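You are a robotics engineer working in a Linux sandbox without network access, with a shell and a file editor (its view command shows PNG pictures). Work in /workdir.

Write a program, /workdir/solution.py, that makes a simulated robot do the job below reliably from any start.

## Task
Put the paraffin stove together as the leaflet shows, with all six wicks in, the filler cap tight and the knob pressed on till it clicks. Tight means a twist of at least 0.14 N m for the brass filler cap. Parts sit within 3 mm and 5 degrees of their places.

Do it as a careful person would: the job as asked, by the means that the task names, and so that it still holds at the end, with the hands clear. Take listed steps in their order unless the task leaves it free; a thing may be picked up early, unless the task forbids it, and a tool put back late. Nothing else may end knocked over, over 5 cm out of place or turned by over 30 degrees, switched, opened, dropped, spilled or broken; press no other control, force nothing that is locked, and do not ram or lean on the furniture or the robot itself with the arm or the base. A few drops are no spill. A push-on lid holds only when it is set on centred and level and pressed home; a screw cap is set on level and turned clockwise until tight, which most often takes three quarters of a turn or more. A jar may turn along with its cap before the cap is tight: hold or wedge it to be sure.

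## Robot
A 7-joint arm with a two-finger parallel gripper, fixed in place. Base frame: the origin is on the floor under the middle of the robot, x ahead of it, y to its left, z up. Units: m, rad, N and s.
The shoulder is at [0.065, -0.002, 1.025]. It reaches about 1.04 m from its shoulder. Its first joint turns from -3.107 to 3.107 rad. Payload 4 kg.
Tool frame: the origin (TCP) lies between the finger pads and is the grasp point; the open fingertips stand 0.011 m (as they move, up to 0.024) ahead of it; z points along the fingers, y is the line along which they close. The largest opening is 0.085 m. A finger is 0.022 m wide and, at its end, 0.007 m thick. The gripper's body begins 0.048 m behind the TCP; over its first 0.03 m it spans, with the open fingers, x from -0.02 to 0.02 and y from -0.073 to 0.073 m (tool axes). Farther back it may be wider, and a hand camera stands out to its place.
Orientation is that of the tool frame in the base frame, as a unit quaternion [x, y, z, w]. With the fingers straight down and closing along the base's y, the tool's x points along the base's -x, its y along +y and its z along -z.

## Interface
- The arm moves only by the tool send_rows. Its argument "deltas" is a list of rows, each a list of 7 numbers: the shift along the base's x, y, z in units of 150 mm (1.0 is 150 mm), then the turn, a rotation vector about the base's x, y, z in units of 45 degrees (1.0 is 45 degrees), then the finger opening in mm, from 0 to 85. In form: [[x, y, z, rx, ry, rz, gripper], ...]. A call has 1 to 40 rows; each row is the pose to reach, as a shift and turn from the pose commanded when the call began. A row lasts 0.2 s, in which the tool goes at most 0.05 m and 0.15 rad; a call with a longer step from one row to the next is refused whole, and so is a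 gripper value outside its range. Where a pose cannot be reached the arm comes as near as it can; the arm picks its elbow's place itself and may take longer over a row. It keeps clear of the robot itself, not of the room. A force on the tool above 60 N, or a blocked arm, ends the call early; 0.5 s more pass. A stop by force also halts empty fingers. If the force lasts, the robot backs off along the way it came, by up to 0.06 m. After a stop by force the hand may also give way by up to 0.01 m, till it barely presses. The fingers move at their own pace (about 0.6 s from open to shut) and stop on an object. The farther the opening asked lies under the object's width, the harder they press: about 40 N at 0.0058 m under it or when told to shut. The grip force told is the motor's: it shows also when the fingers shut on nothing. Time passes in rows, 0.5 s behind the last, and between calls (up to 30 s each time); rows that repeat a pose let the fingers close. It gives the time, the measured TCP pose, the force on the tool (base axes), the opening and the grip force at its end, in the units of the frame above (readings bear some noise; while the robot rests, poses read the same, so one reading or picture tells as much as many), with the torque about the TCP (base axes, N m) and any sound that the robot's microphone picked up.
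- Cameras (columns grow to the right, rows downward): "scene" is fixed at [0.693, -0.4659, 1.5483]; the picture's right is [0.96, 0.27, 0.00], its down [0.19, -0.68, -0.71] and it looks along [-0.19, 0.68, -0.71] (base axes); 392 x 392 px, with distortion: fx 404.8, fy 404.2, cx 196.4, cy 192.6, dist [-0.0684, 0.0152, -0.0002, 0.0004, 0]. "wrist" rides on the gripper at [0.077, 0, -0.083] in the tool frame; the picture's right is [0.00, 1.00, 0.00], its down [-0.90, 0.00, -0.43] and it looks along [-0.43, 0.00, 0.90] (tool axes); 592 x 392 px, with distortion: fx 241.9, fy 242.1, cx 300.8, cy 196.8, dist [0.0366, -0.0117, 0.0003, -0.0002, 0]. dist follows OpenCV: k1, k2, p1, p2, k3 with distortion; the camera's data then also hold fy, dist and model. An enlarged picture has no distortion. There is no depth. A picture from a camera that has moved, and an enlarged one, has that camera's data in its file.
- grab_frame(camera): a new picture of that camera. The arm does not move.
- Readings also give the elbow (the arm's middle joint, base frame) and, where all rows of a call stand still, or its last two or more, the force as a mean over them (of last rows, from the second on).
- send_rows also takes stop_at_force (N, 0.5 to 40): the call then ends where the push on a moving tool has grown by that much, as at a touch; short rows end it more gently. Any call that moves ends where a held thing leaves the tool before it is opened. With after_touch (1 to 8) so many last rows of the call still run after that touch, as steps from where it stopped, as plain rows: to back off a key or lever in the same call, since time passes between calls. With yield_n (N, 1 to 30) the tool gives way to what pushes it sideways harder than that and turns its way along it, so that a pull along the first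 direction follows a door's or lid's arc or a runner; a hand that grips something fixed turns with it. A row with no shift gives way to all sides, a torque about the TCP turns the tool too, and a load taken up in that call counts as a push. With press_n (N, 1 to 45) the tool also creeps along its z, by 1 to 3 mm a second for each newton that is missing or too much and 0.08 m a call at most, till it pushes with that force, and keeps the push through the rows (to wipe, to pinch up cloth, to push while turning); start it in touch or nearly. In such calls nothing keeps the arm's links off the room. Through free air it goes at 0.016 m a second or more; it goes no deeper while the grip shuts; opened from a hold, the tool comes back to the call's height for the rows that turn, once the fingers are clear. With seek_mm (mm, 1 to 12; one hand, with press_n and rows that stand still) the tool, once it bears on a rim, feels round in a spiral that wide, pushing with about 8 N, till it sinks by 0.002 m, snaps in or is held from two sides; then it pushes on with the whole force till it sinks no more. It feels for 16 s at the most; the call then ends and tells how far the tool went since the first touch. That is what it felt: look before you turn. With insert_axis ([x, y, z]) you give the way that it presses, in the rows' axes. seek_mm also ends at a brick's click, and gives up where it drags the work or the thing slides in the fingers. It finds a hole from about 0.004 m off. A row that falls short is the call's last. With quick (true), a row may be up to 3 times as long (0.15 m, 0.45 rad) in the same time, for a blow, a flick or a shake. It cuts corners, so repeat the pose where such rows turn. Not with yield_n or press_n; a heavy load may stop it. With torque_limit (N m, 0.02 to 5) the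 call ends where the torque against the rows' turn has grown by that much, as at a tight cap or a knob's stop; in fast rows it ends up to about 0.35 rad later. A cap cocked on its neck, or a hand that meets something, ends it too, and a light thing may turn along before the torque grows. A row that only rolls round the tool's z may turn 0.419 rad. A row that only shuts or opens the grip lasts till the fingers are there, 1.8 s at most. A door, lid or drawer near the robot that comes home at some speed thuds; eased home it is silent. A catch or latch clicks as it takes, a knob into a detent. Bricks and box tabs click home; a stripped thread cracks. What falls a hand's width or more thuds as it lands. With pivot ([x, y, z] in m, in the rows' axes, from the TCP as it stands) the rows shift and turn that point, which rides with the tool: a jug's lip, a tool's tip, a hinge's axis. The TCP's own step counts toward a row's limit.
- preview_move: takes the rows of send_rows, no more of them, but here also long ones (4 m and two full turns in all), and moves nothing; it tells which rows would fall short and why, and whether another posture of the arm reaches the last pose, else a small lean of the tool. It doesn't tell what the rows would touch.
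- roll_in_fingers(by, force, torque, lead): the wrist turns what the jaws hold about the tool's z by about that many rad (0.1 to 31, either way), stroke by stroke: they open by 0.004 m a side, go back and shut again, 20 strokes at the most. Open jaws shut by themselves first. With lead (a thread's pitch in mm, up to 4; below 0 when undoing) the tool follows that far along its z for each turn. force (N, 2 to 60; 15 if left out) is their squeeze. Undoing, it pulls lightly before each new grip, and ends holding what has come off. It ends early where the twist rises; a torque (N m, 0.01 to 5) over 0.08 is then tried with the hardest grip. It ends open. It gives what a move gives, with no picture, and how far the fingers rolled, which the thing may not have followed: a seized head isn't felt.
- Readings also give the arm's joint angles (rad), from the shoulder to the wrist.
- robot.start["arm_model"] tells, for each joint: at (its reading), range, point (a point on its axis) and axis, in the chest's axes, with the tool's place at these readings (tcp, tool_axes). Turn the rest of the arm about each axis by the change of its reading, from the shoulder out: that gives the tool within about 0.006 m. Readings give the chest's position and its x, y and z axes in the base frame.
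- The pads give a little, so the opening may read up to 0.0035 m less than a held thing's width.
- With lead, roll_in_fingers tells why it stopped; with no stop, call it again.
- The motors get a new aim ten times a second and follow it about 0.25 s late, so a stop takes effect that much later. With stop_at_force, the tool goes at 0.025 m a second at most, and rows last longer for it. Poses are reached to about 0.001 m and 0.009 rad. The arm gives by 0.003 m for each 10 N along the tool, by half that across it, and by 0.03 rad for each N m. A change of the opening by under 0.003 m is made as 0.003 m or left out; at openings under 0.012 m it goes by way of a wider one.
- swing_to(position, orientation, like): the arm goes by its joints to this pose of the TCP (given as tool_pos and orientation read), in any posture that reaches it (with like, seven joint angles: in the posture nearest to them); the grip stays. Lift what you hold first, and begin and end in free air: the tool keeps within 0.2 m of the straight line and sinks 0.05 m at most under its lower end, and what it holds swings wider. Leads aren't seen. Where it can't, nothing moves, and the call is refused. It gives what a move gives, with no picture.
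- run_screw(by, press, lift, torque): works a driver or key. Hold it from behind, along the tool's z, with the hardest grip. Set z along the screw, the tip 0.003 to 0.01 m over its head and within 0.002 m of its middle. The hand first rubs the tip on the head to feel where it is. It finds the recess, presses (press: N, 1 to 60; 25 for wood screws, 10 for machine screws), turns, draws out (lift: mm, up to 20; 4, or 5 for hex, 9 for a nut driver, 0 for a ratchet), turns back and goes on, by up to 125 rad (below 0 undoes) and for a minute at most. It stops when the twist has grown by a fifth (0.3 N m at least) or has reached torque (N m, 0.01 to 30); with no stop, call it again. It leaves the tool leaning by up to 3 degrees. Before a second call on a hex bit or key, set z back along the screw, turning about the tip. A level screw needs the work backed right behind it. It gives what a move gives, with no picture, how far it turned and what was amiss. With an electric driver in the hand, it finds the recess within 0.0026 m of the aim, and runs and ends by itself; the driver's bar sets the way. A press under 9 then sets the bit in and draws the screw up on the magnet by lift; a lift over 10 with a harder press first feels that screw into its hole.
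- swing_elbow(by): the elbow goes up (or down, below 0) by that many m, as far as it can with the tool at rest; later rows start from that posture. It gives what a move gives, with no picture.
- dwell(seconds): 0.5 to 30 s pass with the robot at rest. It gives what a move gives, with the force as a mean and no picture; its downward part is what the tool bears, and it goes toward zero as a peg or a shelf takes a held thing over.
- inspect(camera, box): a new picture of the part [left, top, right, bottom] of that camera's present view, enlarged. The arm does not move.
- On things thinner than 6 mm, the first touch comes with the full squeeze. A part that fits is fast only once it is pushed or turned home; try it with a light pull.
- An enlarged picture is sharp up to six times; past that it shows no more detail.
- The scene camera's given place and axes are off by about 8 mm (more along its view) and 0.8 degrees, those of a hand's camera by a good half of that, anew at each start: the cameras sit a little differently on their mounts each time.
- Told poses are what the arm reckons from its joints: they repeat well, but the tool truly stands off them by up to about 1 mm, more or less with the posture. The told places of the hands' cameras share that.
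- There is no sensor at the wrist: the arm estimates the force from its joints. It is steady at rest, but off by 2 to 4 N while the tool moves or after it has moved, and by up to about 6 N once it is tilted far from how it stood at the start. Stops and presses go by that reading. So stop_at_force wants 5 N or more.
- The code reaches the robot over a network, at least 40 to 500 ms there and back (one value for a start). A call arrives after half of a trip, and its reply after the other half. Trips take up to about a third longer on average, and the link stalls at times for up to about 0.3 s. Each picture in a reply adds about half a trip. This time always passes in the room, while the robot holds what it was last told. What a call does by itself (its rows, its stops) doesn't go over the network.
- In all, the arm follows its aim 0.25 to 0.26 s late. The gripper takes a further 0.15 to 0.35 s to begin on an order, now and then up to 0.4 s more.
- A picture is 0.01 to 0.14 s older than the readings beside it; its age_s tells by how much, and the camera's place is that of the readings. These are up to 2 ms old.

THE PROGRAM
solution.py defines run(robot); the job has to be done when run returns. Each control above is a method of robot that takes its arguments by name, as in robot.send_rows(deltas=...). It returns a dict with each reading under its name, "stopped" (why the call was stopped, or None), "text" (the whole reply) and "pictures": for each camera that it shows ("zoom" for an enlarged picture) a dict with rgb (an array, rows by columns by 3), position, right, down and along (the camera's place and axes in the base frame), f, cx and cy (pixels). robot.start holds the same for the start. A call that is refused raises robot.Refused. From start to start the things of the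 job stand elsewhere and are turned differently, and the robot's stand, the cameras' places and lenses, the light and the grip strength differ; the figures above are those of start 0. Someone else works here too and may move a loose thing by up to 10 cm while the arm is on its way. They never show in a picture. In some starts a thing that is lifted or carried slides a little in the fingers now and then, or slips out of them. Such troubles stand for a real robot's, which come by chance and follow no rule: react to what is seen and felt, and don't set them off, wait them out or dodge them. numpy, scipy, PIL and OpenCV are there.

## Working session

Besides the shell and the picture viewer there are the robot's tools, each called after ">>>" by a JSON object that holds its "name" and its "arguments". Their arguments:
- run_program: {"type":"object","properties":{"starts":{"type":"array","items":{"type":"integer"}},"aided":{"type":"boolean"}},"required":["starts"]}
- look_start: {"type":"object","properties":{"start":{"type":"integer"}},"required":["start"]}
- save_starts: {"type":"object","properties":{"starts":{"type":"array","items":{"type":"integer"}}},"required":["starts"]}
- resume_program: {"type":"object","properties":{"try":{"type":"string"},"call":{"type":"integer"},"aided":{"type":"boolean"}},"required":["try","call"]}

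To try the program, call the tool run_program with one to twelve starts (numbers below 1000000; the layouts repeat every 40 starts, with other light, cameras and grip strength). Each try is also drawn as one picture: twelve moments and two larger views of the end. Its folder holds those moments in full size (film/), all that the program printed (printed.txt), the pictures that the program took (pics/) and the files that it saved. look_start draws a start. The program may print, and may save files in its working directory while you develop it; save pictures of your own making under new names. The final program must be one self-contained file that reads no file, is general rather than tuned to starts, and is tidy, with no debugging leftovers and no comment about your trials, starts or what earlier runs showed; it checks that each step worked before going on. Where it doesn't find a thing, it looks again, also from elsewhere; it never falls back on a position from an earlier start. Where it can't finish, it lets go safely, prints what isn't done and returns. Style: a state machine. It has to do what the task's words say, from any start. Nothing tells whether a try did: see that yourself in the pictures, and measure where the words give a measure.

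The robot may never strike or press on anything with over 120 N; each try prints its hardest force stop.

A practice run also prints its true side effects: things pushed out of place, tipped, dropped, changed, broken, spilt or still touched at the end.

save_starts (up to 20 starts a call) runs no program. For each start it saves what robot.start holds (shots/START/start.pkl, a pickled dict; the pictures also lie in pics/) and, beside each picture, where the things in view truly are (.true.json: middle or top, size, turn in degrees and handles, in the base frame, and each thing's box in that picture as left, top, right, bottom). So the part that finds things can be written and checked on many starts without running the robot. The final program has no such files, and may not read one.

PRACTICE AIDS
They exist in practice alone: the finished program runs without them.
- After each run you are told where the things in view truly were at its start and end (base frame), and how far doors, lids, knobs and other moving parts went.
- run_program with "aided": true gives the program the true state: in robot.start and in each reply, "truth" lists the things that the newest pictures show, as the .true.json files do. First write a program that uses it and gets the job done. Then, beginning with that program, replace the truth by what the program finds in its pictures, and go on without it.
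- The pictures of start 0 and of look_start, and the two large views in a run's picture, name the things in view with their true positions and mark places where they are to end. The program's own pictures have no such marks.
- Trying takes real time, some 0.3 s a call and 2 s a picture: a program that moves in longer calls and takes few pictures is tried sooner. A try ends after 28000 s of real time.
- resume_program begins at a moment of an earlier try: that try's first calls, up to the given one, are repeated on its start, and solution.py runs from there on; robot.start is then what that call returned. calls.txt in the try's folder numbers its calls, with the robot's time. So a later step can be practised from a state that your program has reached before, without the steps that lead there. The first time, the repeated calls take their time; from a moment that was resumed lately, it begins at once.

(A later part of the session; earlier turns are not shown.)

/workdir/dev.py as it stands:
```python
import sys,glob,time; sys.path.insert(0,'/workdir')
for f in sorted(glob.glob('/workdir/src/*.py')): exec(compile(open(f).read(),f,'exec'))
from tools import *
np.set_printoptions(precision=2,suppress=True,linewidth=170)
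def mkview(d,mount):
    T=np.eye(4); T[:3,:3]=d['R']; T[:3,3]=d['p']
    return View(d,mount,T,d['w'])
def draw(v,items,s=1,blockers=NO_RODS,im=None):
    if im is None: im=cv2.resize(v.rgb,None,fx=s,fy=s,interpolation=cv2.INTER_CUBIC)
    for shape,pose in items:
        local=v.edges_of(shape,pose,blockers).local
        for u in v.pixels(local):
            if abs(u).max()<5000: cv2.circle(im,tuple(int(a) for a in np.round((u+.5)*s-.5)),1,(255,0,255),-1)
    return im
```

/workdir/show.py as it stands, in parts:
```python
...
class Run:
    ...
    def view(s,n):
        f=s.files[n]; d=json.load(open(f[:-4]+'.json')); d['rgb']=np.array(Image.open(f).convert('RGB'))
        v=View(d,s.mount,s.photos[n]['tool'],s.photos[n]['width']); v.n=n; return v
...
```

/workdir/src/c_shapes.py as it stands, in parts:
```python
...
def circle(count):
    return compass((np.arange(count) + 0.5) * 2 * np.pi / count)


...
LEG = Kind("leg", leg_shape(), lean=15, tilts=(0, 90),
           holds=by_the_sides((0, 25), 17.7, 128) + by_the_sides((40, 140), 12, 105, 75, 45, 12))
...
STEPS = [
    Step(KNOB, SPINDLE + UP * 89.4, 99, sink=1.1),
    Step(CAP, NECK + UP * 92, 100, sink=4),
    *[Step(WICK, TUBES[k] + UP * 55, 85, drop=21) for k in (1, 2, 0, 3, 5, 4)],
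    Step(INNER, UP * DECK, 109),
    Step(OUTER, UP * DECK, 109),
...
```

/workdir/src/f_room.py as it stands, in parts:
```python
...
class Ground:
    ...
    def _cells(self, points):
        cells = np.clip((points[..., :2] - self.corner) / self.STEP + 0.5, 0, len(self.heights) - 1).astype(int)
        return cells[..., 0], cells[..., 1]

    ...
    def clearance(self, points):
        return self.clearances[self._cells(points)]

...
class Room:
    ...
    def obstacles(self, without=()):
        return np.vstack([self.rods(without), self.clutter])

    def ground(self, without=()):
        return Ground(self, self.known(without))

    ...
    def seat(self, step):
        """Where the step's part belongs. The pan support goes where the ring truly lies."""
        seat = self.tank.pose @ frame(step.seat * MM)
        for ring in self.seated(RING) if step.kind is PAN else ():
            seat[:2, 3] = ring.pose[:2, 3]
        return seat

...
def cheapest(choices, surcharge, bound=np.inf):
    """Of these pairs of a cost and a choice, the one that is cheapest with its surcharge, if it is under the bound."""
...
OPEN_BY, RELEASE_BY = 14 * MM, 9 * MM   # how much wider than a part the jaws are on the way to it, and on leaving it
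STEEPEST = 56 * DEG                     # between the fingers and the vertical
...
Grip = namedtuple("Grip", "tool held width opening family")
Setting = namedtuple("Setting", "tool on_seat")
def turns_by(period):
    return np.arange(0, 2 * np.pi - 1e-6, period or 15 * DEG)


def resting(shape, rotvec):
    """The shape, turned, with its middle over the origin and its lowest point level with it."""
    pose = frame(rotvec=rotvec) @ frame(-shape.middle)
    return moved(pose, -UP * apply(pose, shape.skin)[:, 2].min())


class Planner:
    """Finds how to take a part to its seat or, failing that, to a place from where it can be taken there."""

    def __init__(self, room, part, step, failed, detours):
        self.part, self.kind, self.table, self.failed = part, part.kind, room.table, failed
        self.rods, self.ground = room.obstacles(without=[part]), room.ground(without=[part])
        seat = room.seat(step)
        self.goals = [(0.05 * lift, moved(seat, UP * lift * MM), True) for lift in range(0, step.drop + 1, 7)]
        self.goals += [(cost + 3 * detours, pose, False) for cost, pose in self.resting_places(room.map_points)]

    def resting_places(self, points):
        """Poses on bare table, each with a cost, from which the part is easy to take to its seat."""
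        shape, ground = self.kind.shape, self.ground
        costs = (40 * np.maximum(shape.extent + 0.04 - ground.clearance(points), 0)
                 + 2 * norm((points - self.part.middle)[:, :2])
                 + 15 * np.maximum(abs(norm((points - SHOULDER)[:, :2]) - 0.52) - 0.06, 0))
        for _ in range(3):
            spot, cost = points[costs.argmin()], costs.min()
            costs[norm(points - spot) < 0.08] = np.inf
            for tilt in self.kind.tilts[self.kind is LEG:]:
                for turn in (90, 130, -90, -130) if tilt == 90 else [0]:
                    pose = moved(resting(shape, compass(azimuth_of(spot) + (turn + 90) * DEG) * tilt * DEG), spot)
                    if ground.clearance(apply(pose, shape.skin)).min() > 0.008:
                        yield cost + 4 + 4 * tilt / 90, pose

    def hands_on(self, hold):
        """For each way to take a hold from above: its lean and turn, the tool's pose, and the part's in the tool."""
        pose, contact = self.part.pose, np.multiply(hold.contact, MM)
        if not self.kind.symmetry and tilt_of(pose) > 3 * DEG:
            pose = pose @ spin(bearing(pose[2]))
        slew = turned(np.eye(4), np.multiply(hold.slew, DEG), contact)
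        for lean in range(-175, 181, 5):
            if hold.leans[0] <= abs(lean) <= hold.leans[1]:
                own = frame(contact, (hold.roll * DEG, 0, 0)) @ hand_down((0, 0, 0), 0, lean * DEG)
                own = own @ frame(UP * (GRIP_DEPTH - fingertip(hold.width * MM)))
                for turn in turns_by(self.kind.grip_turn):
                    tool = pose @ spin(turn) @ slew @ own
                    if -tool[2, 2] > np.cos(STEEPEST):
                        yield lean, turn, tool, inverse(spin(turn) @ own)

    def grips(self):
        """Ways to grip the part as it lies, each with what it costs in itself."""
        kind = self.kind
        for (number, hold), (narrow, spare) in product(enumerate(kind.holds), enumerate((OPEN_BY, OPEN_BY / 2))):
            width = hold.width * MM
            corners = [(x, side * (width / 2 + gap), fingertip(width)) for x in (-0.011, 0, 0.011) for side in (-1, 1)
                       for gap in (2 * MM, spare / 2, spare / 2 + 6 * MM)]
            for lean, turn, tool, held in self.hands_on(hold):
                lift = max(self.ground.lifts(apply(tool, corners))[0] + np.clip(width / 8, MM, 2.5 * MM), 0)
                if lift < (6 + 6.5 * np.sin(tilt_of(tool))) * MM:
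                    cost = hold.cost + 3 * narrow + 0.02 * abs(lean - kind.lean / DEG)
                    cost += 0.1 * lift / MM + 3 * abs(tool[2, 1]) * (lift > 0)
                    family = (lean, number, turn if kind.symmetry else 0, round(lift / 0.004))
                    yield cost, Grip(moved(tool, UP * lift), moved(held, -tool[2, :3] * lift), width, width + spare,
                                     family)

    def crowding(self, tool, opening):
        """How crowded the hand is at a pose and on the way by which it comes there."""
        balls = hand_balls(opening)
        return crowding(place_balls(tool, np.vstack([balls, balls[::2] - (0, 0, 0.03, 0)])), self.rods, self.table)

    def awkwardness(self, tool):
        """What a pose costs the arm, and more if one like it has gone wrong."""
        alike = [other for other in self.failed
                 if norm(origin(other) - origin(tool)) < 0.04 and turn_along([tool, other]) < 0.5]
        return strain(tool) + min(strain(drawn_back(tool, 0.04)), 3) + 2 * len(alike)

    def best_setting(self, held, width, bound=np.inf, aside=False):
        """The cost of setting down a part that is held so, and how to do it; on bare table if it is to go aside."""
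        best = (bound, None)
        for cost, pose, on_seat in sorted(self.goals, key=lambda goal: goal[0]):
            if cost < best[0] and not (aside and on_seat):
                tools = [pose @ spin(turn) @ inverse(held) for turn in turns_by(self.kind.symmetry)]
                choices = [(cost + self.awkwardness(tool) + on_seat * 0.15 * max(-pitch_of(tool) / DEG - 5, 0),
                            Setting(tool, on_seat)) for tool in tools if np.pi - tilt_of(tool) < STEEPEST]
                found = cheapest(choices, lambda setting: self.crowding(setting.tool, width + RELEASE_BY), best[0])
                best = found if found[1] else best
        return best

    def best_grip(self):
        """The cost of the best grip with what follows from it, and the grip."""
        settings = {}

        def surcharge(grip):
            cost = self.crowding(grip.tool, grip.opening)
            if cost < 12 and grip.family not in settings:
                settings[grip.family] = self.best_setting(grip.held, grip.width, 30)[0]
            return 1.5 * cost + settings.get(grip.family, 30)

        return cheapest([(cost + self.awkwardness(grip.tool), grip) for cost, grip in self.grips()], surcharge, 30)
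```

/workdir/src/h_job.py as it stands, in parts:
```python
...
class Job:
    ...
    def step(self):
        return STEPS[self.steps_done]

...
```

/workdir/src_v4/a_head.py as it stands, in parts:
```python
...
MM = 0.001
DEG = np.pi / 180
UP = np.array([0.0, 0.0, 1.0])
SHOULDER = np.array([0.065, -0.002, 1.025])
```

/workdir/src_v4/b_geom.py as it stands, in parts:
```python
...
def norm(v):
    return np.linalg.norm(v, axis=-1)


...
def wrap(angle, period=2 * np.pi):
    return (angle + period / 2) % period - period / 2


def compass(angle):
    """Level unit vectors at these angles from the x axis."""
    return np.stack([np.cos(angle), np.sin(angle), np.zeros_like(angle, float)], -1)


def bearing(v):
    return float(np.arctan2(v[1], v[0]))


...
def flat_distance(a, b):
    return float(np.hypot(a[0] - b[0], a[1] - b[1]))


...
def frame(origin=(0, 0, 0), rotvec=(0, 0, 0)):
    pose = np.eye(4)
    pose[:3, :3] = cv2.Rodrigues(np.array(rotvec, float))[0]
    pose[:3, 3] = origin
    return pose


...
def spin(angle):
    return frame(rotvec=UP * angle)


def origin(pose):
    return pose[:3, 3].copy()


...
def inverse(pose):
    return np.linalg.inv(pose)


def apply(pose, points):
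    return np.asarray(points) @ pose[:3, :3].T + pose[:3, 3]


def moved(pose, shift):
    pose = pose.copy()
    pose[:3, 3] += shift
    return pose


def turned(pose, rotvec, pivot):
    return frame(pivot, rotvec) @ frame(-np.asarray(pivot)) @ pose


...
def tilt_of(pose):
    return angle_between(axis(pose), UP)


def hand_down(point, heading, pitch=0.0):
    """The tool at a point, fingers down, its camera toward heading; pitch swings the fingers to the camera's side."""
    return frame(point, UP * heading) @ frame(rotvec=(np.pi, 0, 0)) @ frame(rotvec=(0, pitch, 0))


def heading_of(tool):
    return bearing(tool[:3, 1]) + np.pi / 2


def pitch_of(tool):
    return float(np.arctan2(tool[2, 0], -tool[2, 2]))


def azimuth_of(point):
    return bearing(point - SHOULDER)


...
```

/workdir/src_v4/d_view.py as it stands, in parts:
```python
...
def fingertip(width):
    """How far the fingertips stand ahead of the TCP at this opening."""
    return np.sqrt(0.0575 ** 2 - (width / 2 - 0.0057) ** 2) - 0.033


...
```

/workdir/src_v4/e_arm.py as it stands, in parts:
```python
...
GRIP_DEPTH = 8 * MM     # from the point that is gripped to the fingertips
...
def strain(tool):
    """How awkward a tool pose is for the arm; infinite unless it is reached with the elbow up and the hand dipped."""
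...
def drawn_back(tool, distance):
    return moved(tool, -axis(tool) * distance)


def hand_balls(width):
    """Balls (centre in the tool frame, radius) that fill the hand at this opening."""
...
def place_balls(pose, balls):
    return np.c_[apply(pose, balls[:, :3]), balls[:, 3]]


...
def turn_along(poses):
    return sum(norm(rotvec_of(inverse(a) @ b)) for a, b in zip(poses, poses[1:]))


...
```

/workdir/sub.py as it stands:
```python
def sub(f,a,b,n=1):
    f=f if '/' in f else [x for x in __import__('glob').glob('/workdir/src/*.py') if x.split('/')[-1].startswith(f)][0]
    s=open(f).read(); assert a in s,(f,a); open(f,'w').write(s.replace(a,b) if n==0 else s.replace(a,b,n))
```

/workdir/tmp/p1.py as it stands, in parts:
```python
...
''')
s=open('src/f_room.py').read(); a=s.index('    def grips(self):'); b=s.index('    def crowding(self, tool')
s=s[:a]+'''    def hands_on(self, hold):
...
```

```bash
cd /workdir; cat > tmp/p2.py <<'E'
from sub import sub
s=open('src/f_room.py').read(); a=s.index('class Planner:')
s=s[:a]+'''class Planner:
    """Finds how to take a part to its seat or, failing that, to a place from where it can be taken there."""

    def __init__(self, room, part, step, failed, detours):
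        self.room, self.part, self.kind, self.failed, self.detours = room, part, part.kind, failed, detours
        self.rods, self.ground = room.obstacles(without=[part]), room.ground(without=[part])
        lifts = range(0, step.drop + 1, 7) if step else []
        self.seats = [(0.05 * lift, moved(room.seat(step), UP * lift * MM)) for lift in lifts]

    def crowding(self, tool, opening):
        """How crowded the hand is at a pose and on the way by which it comes there."""
        balls = hand_balls(opening)
        balls = place_balls(tool, np.vstack([balls, balls[::2] - (0, 0, 0.03, 0)]))
        return crowding(balls, self.rods, self.room.table)

    def awkwardness(self, tool):
        """What a pose costs the arm, and more if one like it has gone wrong."""
        alike = [other for other in self.failed
                 if norm(origin(other) - origin(tool)) < 0.04 and turn_along([tool, other]) < 0.5]
        return strain(tool) + min(strain(drawn_back(tool, 0.04)), 3) + 2 * len(alike)

    def hands_on(self, pose, hold, leans):
        """For each way to take a hold from above: its lean and turn, the tool's pose, and the part's in the tool."""
        if not self.kind.symmetry and tilt_of(pose) > 3 * DEG:
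            pose = pose @ spin(bearing(pose[2]))
        contact = np.multiply(hold.contact, MM)
        slew = turned(np.eye(4), np.multiply(hold.slew, DEG), contact)
        for lean in leans:
            if hold.leans[0] <= abs(lean) <= hold.leans[1]:
                own = frame(contact, (hold.roll * DEG, 0, 0)) @ hand_down((0, 0, 0), 0, lean * DEG)
                own = own @ frame(UP * (GRIP_DEPTH - fingertip(hold.width * MM)))
                for turn in turns_by(self.kind.grip_turn):
                    tool = pose @ spin(turn) @ slew @ own
                    if -tool[2, 2] > np.cos(STEEPEST):
                        yield lean, turn, tool, inverse(spin(turn) @ own)

    def grips(self, pose, leans=range(-175, 181, 5), spares=(OPEN_BY, OPEN_BY / 2)):
        """Ways to grip the part at a pose, each with what it costs in itself."""
        kind = self.kind
        for (number, hold), spare in product(enumerate(kind.holds), spares):
            width = hold.width * MM
            corners = [(x, side * (width / 2 + gap), fingertip(width)) for x in (-0.011, 0, 0.011) for side in (-1, 1)
                       for gap in (2 * MM, spare / 2, spare / 2 + 6 * MM)]
            for lean, turn, tool, held in self.hands_on(pose, hold, leans):
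                lift = max(self.ground.lifts(apply(tool, corners))[0] + np.clip(width / 8, MM, 2.5 * MM), 0)
                if lift < (6 + 6.5 * np.sin(tilt_of(tool))) * MM:
                    cost = hold.cost + 3 * (spare < OPEN_BY) + 0.02 * abs(lean - kind.lean / DEG)
                    cost += 0.1 * lift / MM + 3 * abs(tool[2, 1]) * (lift > 0)
                    family = (lean, number, turn if kind.symmetry else 0, round(lift / 0.004))
                    grip = Grip(moved(tool, UP * lift), moved(held, -tool[2, :3] * lift), width, width + spare, family)
                    yield cost + self.awkwardness(grip.tool), grip

    def free_spots(self, count):
        """Places on bare table near the part and in easy reach, each with a cost."""
        points = self.room.map_points
        costs = (40 * np.maximum(self.kind.shape.extent + 0.03 - self.ground.clearance(points), 0)
                 + 2 * norm((points - self.part.middle)[:, :2])
                 + 15 * np.maximum(abs(norm((points - SHOULDER)[:, :2]) - 0.54) - 0.08, 0))
        for _ in range(count):
            spot = points[costs.argmin()]
            yield costs.min(), spot
            costs[norm(points - spot) < 0.07] = np.inf

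    @cached_property
    def resting_places(self):
        """Poses on bare table, each with a cost that includes that of a grip which takes the part on from there."""
        shape, best = self.kind.shape, []
        for tilt in self.kind.tilts[self.kind is LEG:]:
            places = []
            for (cost, spot), turn in product(self.free_spots(10), turns_by(30 * DEG) if tilt == 90 else [0.0]):
                pose = moved(resting(shape, compass(turn) * tilt * DEG), spot)
                if self.ground.clearance(apply(pose, shape.skin)).min() > 0.008:
                    grips = list(self.grips(pose, [tilt - 45] if tilt else [0, 15], [OPEN_BY]))
                    cost += cheapest(grips, lambda grip: 1.5 * self.crowding(grip.tool, grip.opening), 12)[0]
                    places.append((cost + 4 + 3 * tilt / 90 + 3 * self.detours, pose))
            best += sorted(places, key=lambda place: place[0])[:8 if tilt == 90 else 3]
        return best

    def setting_among(self, goals, held, width, on_seat, bound):
        best = (bound, None)
        for cost, pose in sorted(goals, key=lambda goal: goal[0]):
            if cost < best[0]:
                tools = [pose @ spin(turn) @ inverse(held) for turn in turns_by(self.kind.symmetry)]
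                choices = [(cost + self.awkwardness(tool) + on_seat * 0.15 * max(-pitch_of(tool) / DEG - 5, 0),
                            Setting(tool, on_seat)) for tool in tools if -tool[2, 2] > np.cos(STEEPEST)]
                found = cheapest(choices, lambda setting: self.crowding(setting.tool, width + RELEASE_BY), best[0])
                best = found if found[1] else best
        return best

    def best_setting(self, held, width, bound=np.inf, aside=False):
        """The cost of setting down a part that is held so, and how to do it; on bare table if it is to go aside."""
        direct = self.setting_among([] if aside else self.seats, held, width, True, bound)
        detour = self.setting_among(self.resting_places if direct[0] > 4 else [], held, width, False, direct[0])
        return detour if detour[1] else direct

    def best_grip(self):
        """The cost of the best grip with what follows from it, and the grip."""
        settings = {}

        def surcharge(grip):
            cost = self.crowding(grip.tool, grip.opening)
            if cost < 10 and grip.family not in settings:
                settings[grip.family] = self.best_setting(grip.held, grip.width, 40)[0]
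            return 1.5 * cost + settings[grip.family] if cost < 10 else np.inf

        return cheapest(self.grips(self.part.pose), surcharge, 40)
'''
open('src/f_room.py','w').write(s)
E
PYTHONPATH=. python tmp/p2.py; cat > t29.py <<'E'
"""replays the planner at each approach that follows a located part: run:view,..."""
from show import *
def txt(t): return 'rel %.0f pitch %.0f roll %.0f' % (wrap(heading_of(t)-azimuth_of(origin(t)))/DEG, pitch_of(t)/DEG, np.arcsin(t[2,1])/DEG)
def cases(args):
    for a in args:
        run,ns=a.split(':'); R=Run(run)
        for n in ns.split(','):
            i=[k for k,e in enumerate(R.log) if int(n) in e.get('views',())][-1]
            for e in R.log[i:]:
                if e['what']=='approach': yield run[-2:]+':'+n,R,e; break
def chain(room,part,step,verbose=True):
    out=[]; t0=time.time()
    for d in range(5):
        P=Planner(room,part,step,[],d); c,g=P.best_grip()
        if g is None:
            out.append('NONE')
            if verbose:
                G=list(P.grips(part.pose)); rows=sorted([(P.crowding(g.tool,g.opening)+min(c,99),c,k) for k,(c,g) in enumerate(G)])
                out.append('%d grips'%len(G)); out+=['\n      %s %s %s'%(np.round(r[:2],1),G[r[2]][1].family,txt(G[r[2]][1].tool)) for r in rows[:2]]
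            break
        sc,s=P.best_setting(g.held,g.width); part.pose=s.tool@g.held
        out.append('[%d h%d c%.0f%s>%s]'%(g.family[0],g.family[1],P.crowding(g.tool,g.opening),'n'*(g.opening<g.width+.01),'SEAT%.0f'%sc if s.on_seat else 't%.0f'%(tilt_of(part.pose)/DEG)))
        if s.on_seat: break
    return ' '.join(out)+' %.0fs'%(time.time()-t0)
if __name__=='__main__':
  for name,R,e in cases(sys.argv[1:]):
    room,part=R.room(e['snap']); step=STEPS[e['snap']['done']]
    print(name,part.kind.name,'d %.2f tilt %.0f'%(flat_distance(part.middle,SHOULDER),tilt_of(part.pose)/DEG),chain(room,part,step))
E
time python t29.py 024_start10:34,158,176,194,253,271,382 024_start12:86,99 024_start14:105,112,138,147,267 024_start15:28,35,76,87,110,249 2>&1 | cut -c1-200
```

```text
10:34 knob d 0.63 tilt 180 [175 h1 c0>t180] [175 h1 c0>t180] [175 h1 c0>t180] [175 h1 c0>t180] [175 h1 c0>t180] 19s
10:158 wick d 0.58 tilt 90 [95 h1 c1>t90] [50 h1 c0>SEAT2] 8s
10:176 wick d 0.49 tilt 90 [75 h1 c1>t90] [50 h2 c0>SEAT1] 7s
10:194 inner sleeve d 0.63 tilt 180 [175 h4 c0>t180] [125 h3 c0>t90] [45 h1 c0>SEAT1] 11s
10:253 chimney d 0.76 tilt 90 [50 h1 c0>SEAT2] 0s
10:271 leg d 0.70 tilt 90 [50 h1 c0>t90] [40 h1 c1>SEAT7] 11s
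10:382 leg d 0.78 tilt 90 NONE 1216 grips 
      [33.  6.] (90, 4, 0, 2) rel -91 pitch 0 roll -30 
      [33.6  6.5] (-90, 4, 0, 2) rel 89 pitch 0 roll 30 4s
12:86 wick d 0.49 tilt 132 [-130 h3 c1>t90] [50 h2 c0>SEAT2] 9s
12:99 wick d 0.49 tilt 140 [130 h1 c3>t90] [50 h1 c0>SEAT2] 8s
14:105 wick d 0.65 tilt 90 [80 h1 c9>t90] [45 h1 c0>SEAT2] 6s
14:112 wick d 0.44 tilt 90 [80 h1 c0>t90] [45 h1 c0>SEAT2] 7s
14:138 wick d 0.44 tilt 90 [80 h1 c0>t90] [45 h1 c0>SEAT2] 8s
14:147 inner sleeve d 0.69 tilt 90 [0 h5 c0>t90] [45 h1 c0>SEAT1] 8s
14:267 leg d 0.64 tilt 90 [95 h1 c0>t90] [45 h1 c0>SEAT1] 7s
15:28 knob d 0.61 tilt 90 [-100 h0 c9n>t90] [50 h0 c0>SEAT1] 3s
15:35 filler cap d 0.61 tilt 180 [175 h1 c0>t180] [-125 h1 c0>t90] [45 h0 c0>SEAT2] 7s
15:76 wick d 0.56 tilt 147 [-125 h4 c2>t90] [55 h2 c0>SEAT1] 8s
15:87 wick d 0.48 tilt 90 [100 h1 c0>t90] [45 h1 c0>SEAT2] 7s
15:110 wick d 0.56 tilt 86 NONE 0 grips 1s
15:249 leg d 0.56 tilt 90 NONE 52 grips 
      [57.6  7.6] (-90, 1, 0, 2) rel 21 pitch 0 roll -30 
      [58.4  8.3] (90, 1, 0, 2) rel -159 pitch -0 roll 30 1s
real	2m20.928s
user	2m12.385s
sys	0m0.387s
```

```bash
cd /workdir; cat > t33.py <<'E'
from t29 import *
for name,R,e in cases(sys.argv[1:]):
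    room,part=R.room(e['snap']); step=STEPS[e['snap']['done']]
    P=Planner(room,part,step,[],0); c,g=P.best_grip(); part.pose=P.best_setting(g.held,g.width)[1].tool@g.held
    P=Planner(room,part,step,[],0); print([('%.1f'%c,round(tilt_of(p)/DEG)) for c,p in P.resting_places])
    rows=sorted([(c+1.5*P.crowding(g.tool,g.opening),c,k,g) for k,(c,g) in enumerate(P.grips(part.pose,[-135,-125,125,135],[OPEN_BY]))],key=lambda r:r[0])
    for tot,c,k,g in rows[:8]:
            sc,s=P.best_setting(g.held,g.width)
            print(g.family,txt(g.tool),'own %.1f tot %.1f set %.1f'%(c,tot,sc),(txt(s.tool),'awk %.1f crowd %.1f t%.0f'%(P.awkwardness(s.tool),P.crowding(s.tool,g.width+RELEASE_BY),tilt_of(s.tool@g.held)/DEG)) if s else '')
E
python t33.py 024_start10:34
```

```text
[('4.6', 0), ('4.7', 0), ('5.0', 0), ('8.7', 90), ('9.3', 90), ('11.5', 90), ('11.6', 90), ('11.9', 90), ('12.4', 90), ('12.5', 90), ('12.6', 90), ('13.7', 180), ('16.0', 180), ('16.1', 180)]
(135, 1, 0, 1) rel -111 pitch -45 roll -0 own 3.3 tot 3.4 set 14.0 ('rel -108 pitch -45 roll -0', 'awk 0.3 crowd 0.1 t180')
(135, 1, 0, 1) rel -96 pitch -45 roll -0 own 3.3 tot 3.4 set 14.0 ('rel -108 pitch -45 roll -0', 'awk 0.3 crowd 0.1 t180')
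(-135, 1, 0, 1) rel 84 pitch 45 roll -0 own 4.4 tot 4.4 set 14.6 ('rel 87 pitch 45 roll -0', 'awk 1.0 crowd 0.0 t180')
(-135, 1, 0, 1) rel 69 pitch 45 roll -0 own 4.5 tot 4.5 set 14.6 ('rel 87 pitch 45 roll -0', 'awk 1.0 crowd 0.0 t180')
(135, 1, 0, 1) rel -126 pitch -45 roll -0 own 4.5 tot 4.6 set 14.0 ('rel -108 pitch -45 roll -0', 'awk 0.3 crowd 0.1 t180')
(-125, 1, 0, 1) rel 84 pitch 55 roll -0 own 4.5 tot 5.1 set 15.3 ('rel 88 pitch 55 roll -0', 'awk 1.3 crowd 0.3 t180')
(-125, 1, 0, 1) rel 69 pitch 55 roll -0 own 5.0 tot 5.6 set 15.3 ('rel 88 pitch 55 roll -0', 'awk 1.3 crowd 0.3 t180')
(135, 1, 0, 1) rel -81 pitch -45 roll -0 own 4.7 tot 5.7 set 14.0 ('rel -108 pitch -45 roll -0', 'awk 0.3 crowd 0.1 t180')
```

```bash
cd /workdir; sed -i 's/\[:8 if tilt == 90 else 3\]/[:30 if tilt == 90 else 3]/; s/self.free_spots(10)/self.free_spots(14)/' src/f_room.py; python t33.py 024_start10:34; python t29.py 024_start10:34 021_start8:22 2>&1 | tail -3
cat > tmp/m.py <<'E'
from t29 import *
name,R,e=next(cases([sys.argv[1]])); room,part=R.room(e['snap']); P=Planner(room,part,STEPS[e['snap']['done']],[],0); g=P.ground
im=np.dstack([np.clip((g.heights-room.table)*2500,0,255),np.clip(g.clearances*2000,0,255),g.on_table*120]).astype(np.uint8)
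for c,s in P.free_spots(14): cv2.circle(im,tuple(int(x) for x in g._cells(s)[::-1]),3,(255,255,255),-1); print('%.1f'%c,end=' ')
cv2.circle(im,tuple(int(x) for x in g._cells(SHOULDER)[::-1]),8,(255,255,0),-1)
for r in room.clutter: cv2.circle(im,tuple(int(x) for x in g._cells(r[:3])[::-1]),1,(255,0,255) if r[6]>.01 else (90,90,90),-1)
Image.fromarray(im).resize((846,846)).save('tmp/show.png')
E
PYTHONPATH=. python tmp/m.py 024_start10:34
```

```text
[('4.6', 0), ('4.7', 0), ('5.0', 0), ('8.7', 90), ('9.3', 90), ('10.9', 90), ('11.5', 90), ('11.6', 90), ('11.9', 90), ('12.4', 90), ('12.4', 90), ('12.5', 90), ('12.6', 90), ('12.8', 90), ('13.7', 90), ('16.1', 90), ('16.8', 90), ('17.1', 90), ('19.3', 90), ('19.3', 90), ('19.3', 90), ('19.3', 90), ('19.3', 90), ('19.3', 90), ('19.3', 90), ('19.3', 90), ('19.3', 90), ('19.3', 90), ('19.4', 90), ('19.4', 90), ('19.4', 90), ('19.4', 90), ('19.4', 90), ('13.7', 180), ('15.9', 180), ('16.0', 180)]
(135, 1, 0, 1) rel -111 pitch -45 roll -0 own 3.3 tot 3.4 set 14.0 ('rel -108 pitch -45 roll -0', 'awk 0.3 crowd 0.1 t180')
(135, 1, 0, 1) rel -96 pitch -45 roll -0 own 3.3 tot 3.4 set 14.0 ('rel -108 pitch -45 roll -0', 'awk 0.3 crowd 0.1 t180')
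(-135, 1, 0, 1) rel 84 pitch 45 roll -0 own 4.4 tot 4.4 set 14.6 ('rel 87 pitch 45 roll -0', 'awk 1.0 crowd 0.0 t180')
(-135, 1, 0, 1) rel 69 pitch 45 roll -0 own 4.5 tot 4.5 set 14.6 ('rel 87 pitch 45 roll -0', 'awk 1.0 crowd 0.0 t180')
(135, 1, 0, 1) rel -126 pitch -45 roll -0 own 4.5 tot 4.6 set 14.0 ('rel -108 pitch -45 roll -0', 'awk 0.3 crowd 0.1 t180')
(-125, 1, 0, 1) rel 84 pitch 55 roll -0 own 4.5 tot 5.1 set 15.3 ('rel 88 pitch 55 roll -0', 'awk 1.3 crowd 0.3 t180')
(-125, 1, 0, 1) rel 69 pitch 55 roll -0 own 5.0 tot 5.6 set 15.3 ('rel 88 pitch 55 roll -0', 'awk 1.3 crowd 0.3 t180')
(135, 1, 0, 1) rel -81 pitch -45 roll -0 own 4.7 tot 5.7 set 14.0 ('rel -108 pitch -45 roll -0', 'awk 0.3 crowd 0.1 t180')
10:34 knob d 0.63 tilt 180 [175 h1 c0>t180] [175 h1 c0>t180] [175 h1 c0>t180] [175 h1 c0>t180] [175 h1 c0>t180] 20s
t8:22 knob d 0.70 tilt 180 [150 h1 c7n>t180] [-130 h1 c0>t90] [45 h0 c0>SEAT1] 12sTraceback (most recent call last):
  File "/workdir/tmp/m.py", line 1, in <module>
    from t29 import *
  File "/workdir/t29.py", line 2, in <module>
    from show import *
  File "/workdir/show.py", line 2, in <module>
    from dev import *
  File "/workdir/dev.py", line 2, in <module>
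    for f in sorted(glob.glob('/workdir/src/*.py')): exec(compile(open(f).read(),f,'exec'))
                                                     ~~~~^^^^^^^^^^^^^^^^^^^^^^^^^^^^^^^^^^
  File "/workdir/src/a_head.py", line 14, in <module>
    import cv2
ModuleNotFoundError: No module named 'cv2'
```

View /workdir/tmp/show.png

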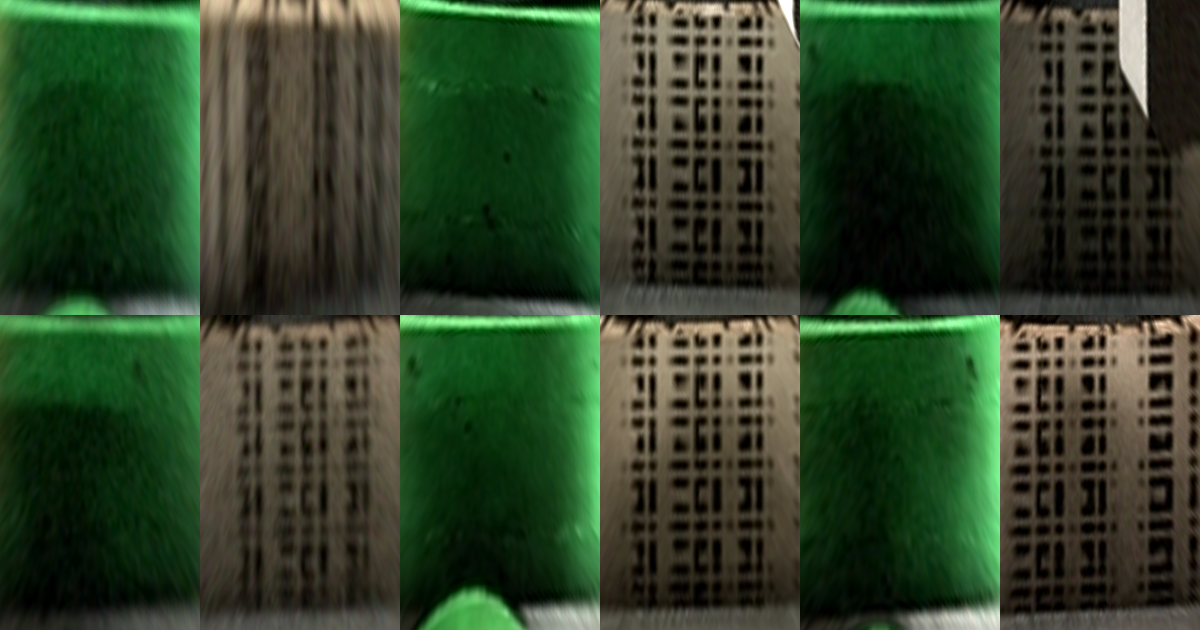

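```bash
cd /workdir; python - <<'E'
from sub import sub
sub('f_','places.append((cost + 4 + 3 * tilt / 90 + 3 * self.detours, pose))','places.append((cost + {0: 4, 90: 7, 180: 22}[tilt] + 3 * self.detours, pose))')
E
python t33.py 024_start10:34 | tail -4; python t29.py 024_start10:34 021_start8:22 2>&1 | tail -3; cp tmp/m.py t34.py; python t34.py 024_start10:34
```

```text
(135, 1, 0, 1) rel -126 pitch -45 roll -0 own 4.5 tot 4.6 set 20.3 ('rel 88 pitch 45 roll 0', 'awk 1.0 crowd 0.1 t90')
(-125, 1, 0, 1) rel 84 pitch 55 roll -0 own 4.5 tot 5.1 set 18.0 ('rel 73 pitch -35 roll 45', 'awk 1.7 crowd 4.9 t90')
(-125, 1, 0, 1) rel 69 pitch 55 roll -0 own 5.0 tot 5.6 set 18.0 ('rel 73 pitch -35 roll 45', 'awk 1.7 crowd 4.9 t90')
(135, 1, 0, 1) rel -81 pitch -45 roll -0 own 4.7 tot 5.7 set 20.3 ('rel 88 pitch 45 roll 0', 'awk 1.0 crowd 0.1 t90')
10:34 knob d 0.63 tilt 180 [175 h1 c0>t180] [-125 h1 c0>t90] [45 h0 c0>SEAT1] 10s
t8:22 knob d 0.70 tilt 180 [145 h1 c7n>t90] [45 h0 c1>SEAT1] 6s
0.3 0.4 0.5 0.7 0.8 0.9 1.0 1.0 1.1 1.2 1.3 1.4 1.5 1.5 
```

View /workdir/tmp/show.png

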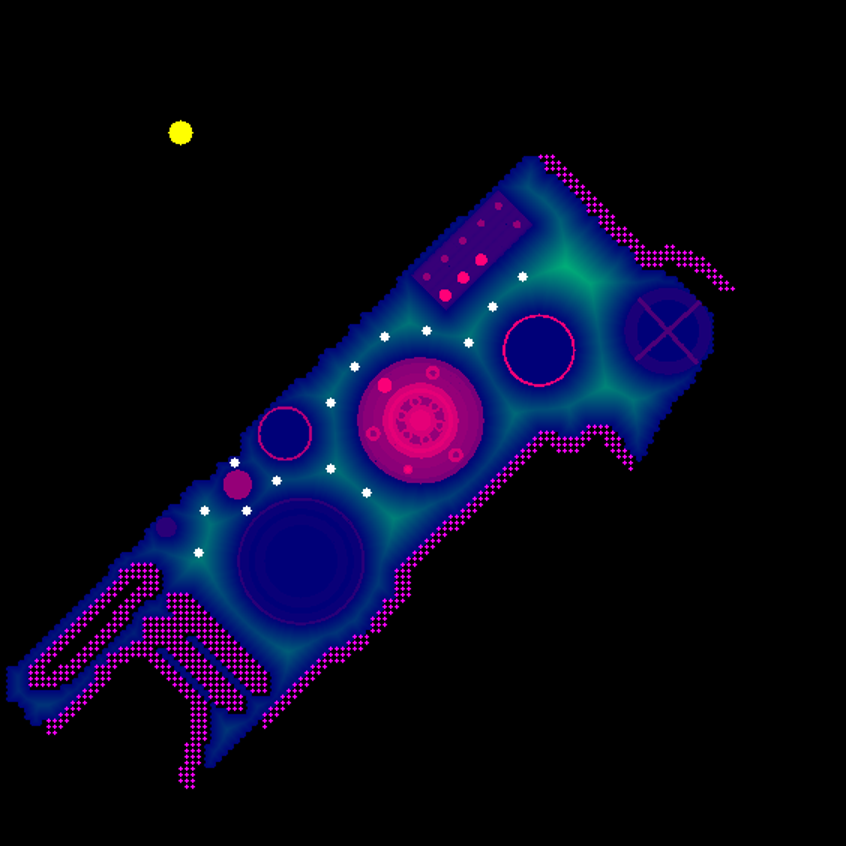

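```bash
cd /workdir; ls runs/021_start0 | head; cat > t35.py <<'E'
"""jumps of untouched things in the truth; brightness of measure_loose views"""
from t13 import *
dark=[]
for d in sorted(glob.glob('runs/01[5-9]_*')+glob.glob('runs/02*')):
    if not glob.glob(d+'/log.pkl'): continue
    try: R=Run(d[5:])
    except Exception as e: continue
    last={}; out=[]
    for n,p in enumerate(R.photos):
        T=p.get('truth') or []; T=T.get('things',[]) if isinstance(T,dict) else T
        for t in T:
            if t['name'] in ('cotton wick','stove leg') or sum(u['name']==t['name'] for u in T)>1: continue
            c=np.array(t['centre'])
            if t['name'] in last and .02<norm(c-last[t['name']][0])<.12 and abs(c[2]-last[t['name']][0][2])<.002 and c[2]<.80: out.append('%s %.0fmm %.0fdeg v%d'%(t['name'],norm(c-last[t['name']][0])*1e3,wrap(t['yaw']-last[t['name']][1],360),n))
            last[t['name']]=(c,t['yaw'])
    if out: print(d[5:],out)
    if d[5:8] in ('021','024'):
        for e in R.log:
            if e['what']=='measure_loose': dark.append((R.view(e['views'][0]).rgb.mean(),e['result'],d[-2:],e['views'][0]))
dark.sort(); print(len(dark),[(round(b),int(r),s,n) for b,r,s,n in dark[:24]])
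E
python t35.py
```

```text
calls.txt
film
film.png
log.pkl
pics
printed.txt
solution.py
020_start0 ['black top ring 71mm 0deg v169']
020_start2 ['outer burner sleeve 47mm 1deg v119']
021_start5 ['black top ring 55mm 0deg v161']
021_start7 ['pan support 66mm 2deg v179']
024_start12 ['outer burner sleeve 37mm 6deg v571']
024_start14 ['stove tank 46mm -6deg v414', 'stove tank 29mm -3deg v444', 'stove tank 44mm -4deg v488']
024_start15 ['outer burner sleeve 91mm 1deg v27', 'outer burner sleeve 20mm 2deg v176', 'outer burner sleeve 22mm 0deg v177']
642 [(3, 0, '12', 258), (3, 0, '12', 270), (5, 0, '12', 264), (7, 0, '12', 252), (32, 1, 't7', 114), (32, 1, 't7', 115), (32, 1, '12', 103), (32, 1, 't3', 173), (34, 1, 't3', 172), (35, 1, '12', 26), (35, 1, 't7', 167), (36, 1, '12', 151), (37, 0, '15', 85), (38, 1, '12', 190), (39, 1, '12', 182), (40, 1, '12', 25), (40, 1, '12', 150), (40, 1, 't7', 104), (40, 1, 't3', 30), (40, 0, '12', 571), (41, 1, 't3', 112), (41, 1, '12', 189), (42, 1, '12', 19), (42, 1, 't6', 111)]
```

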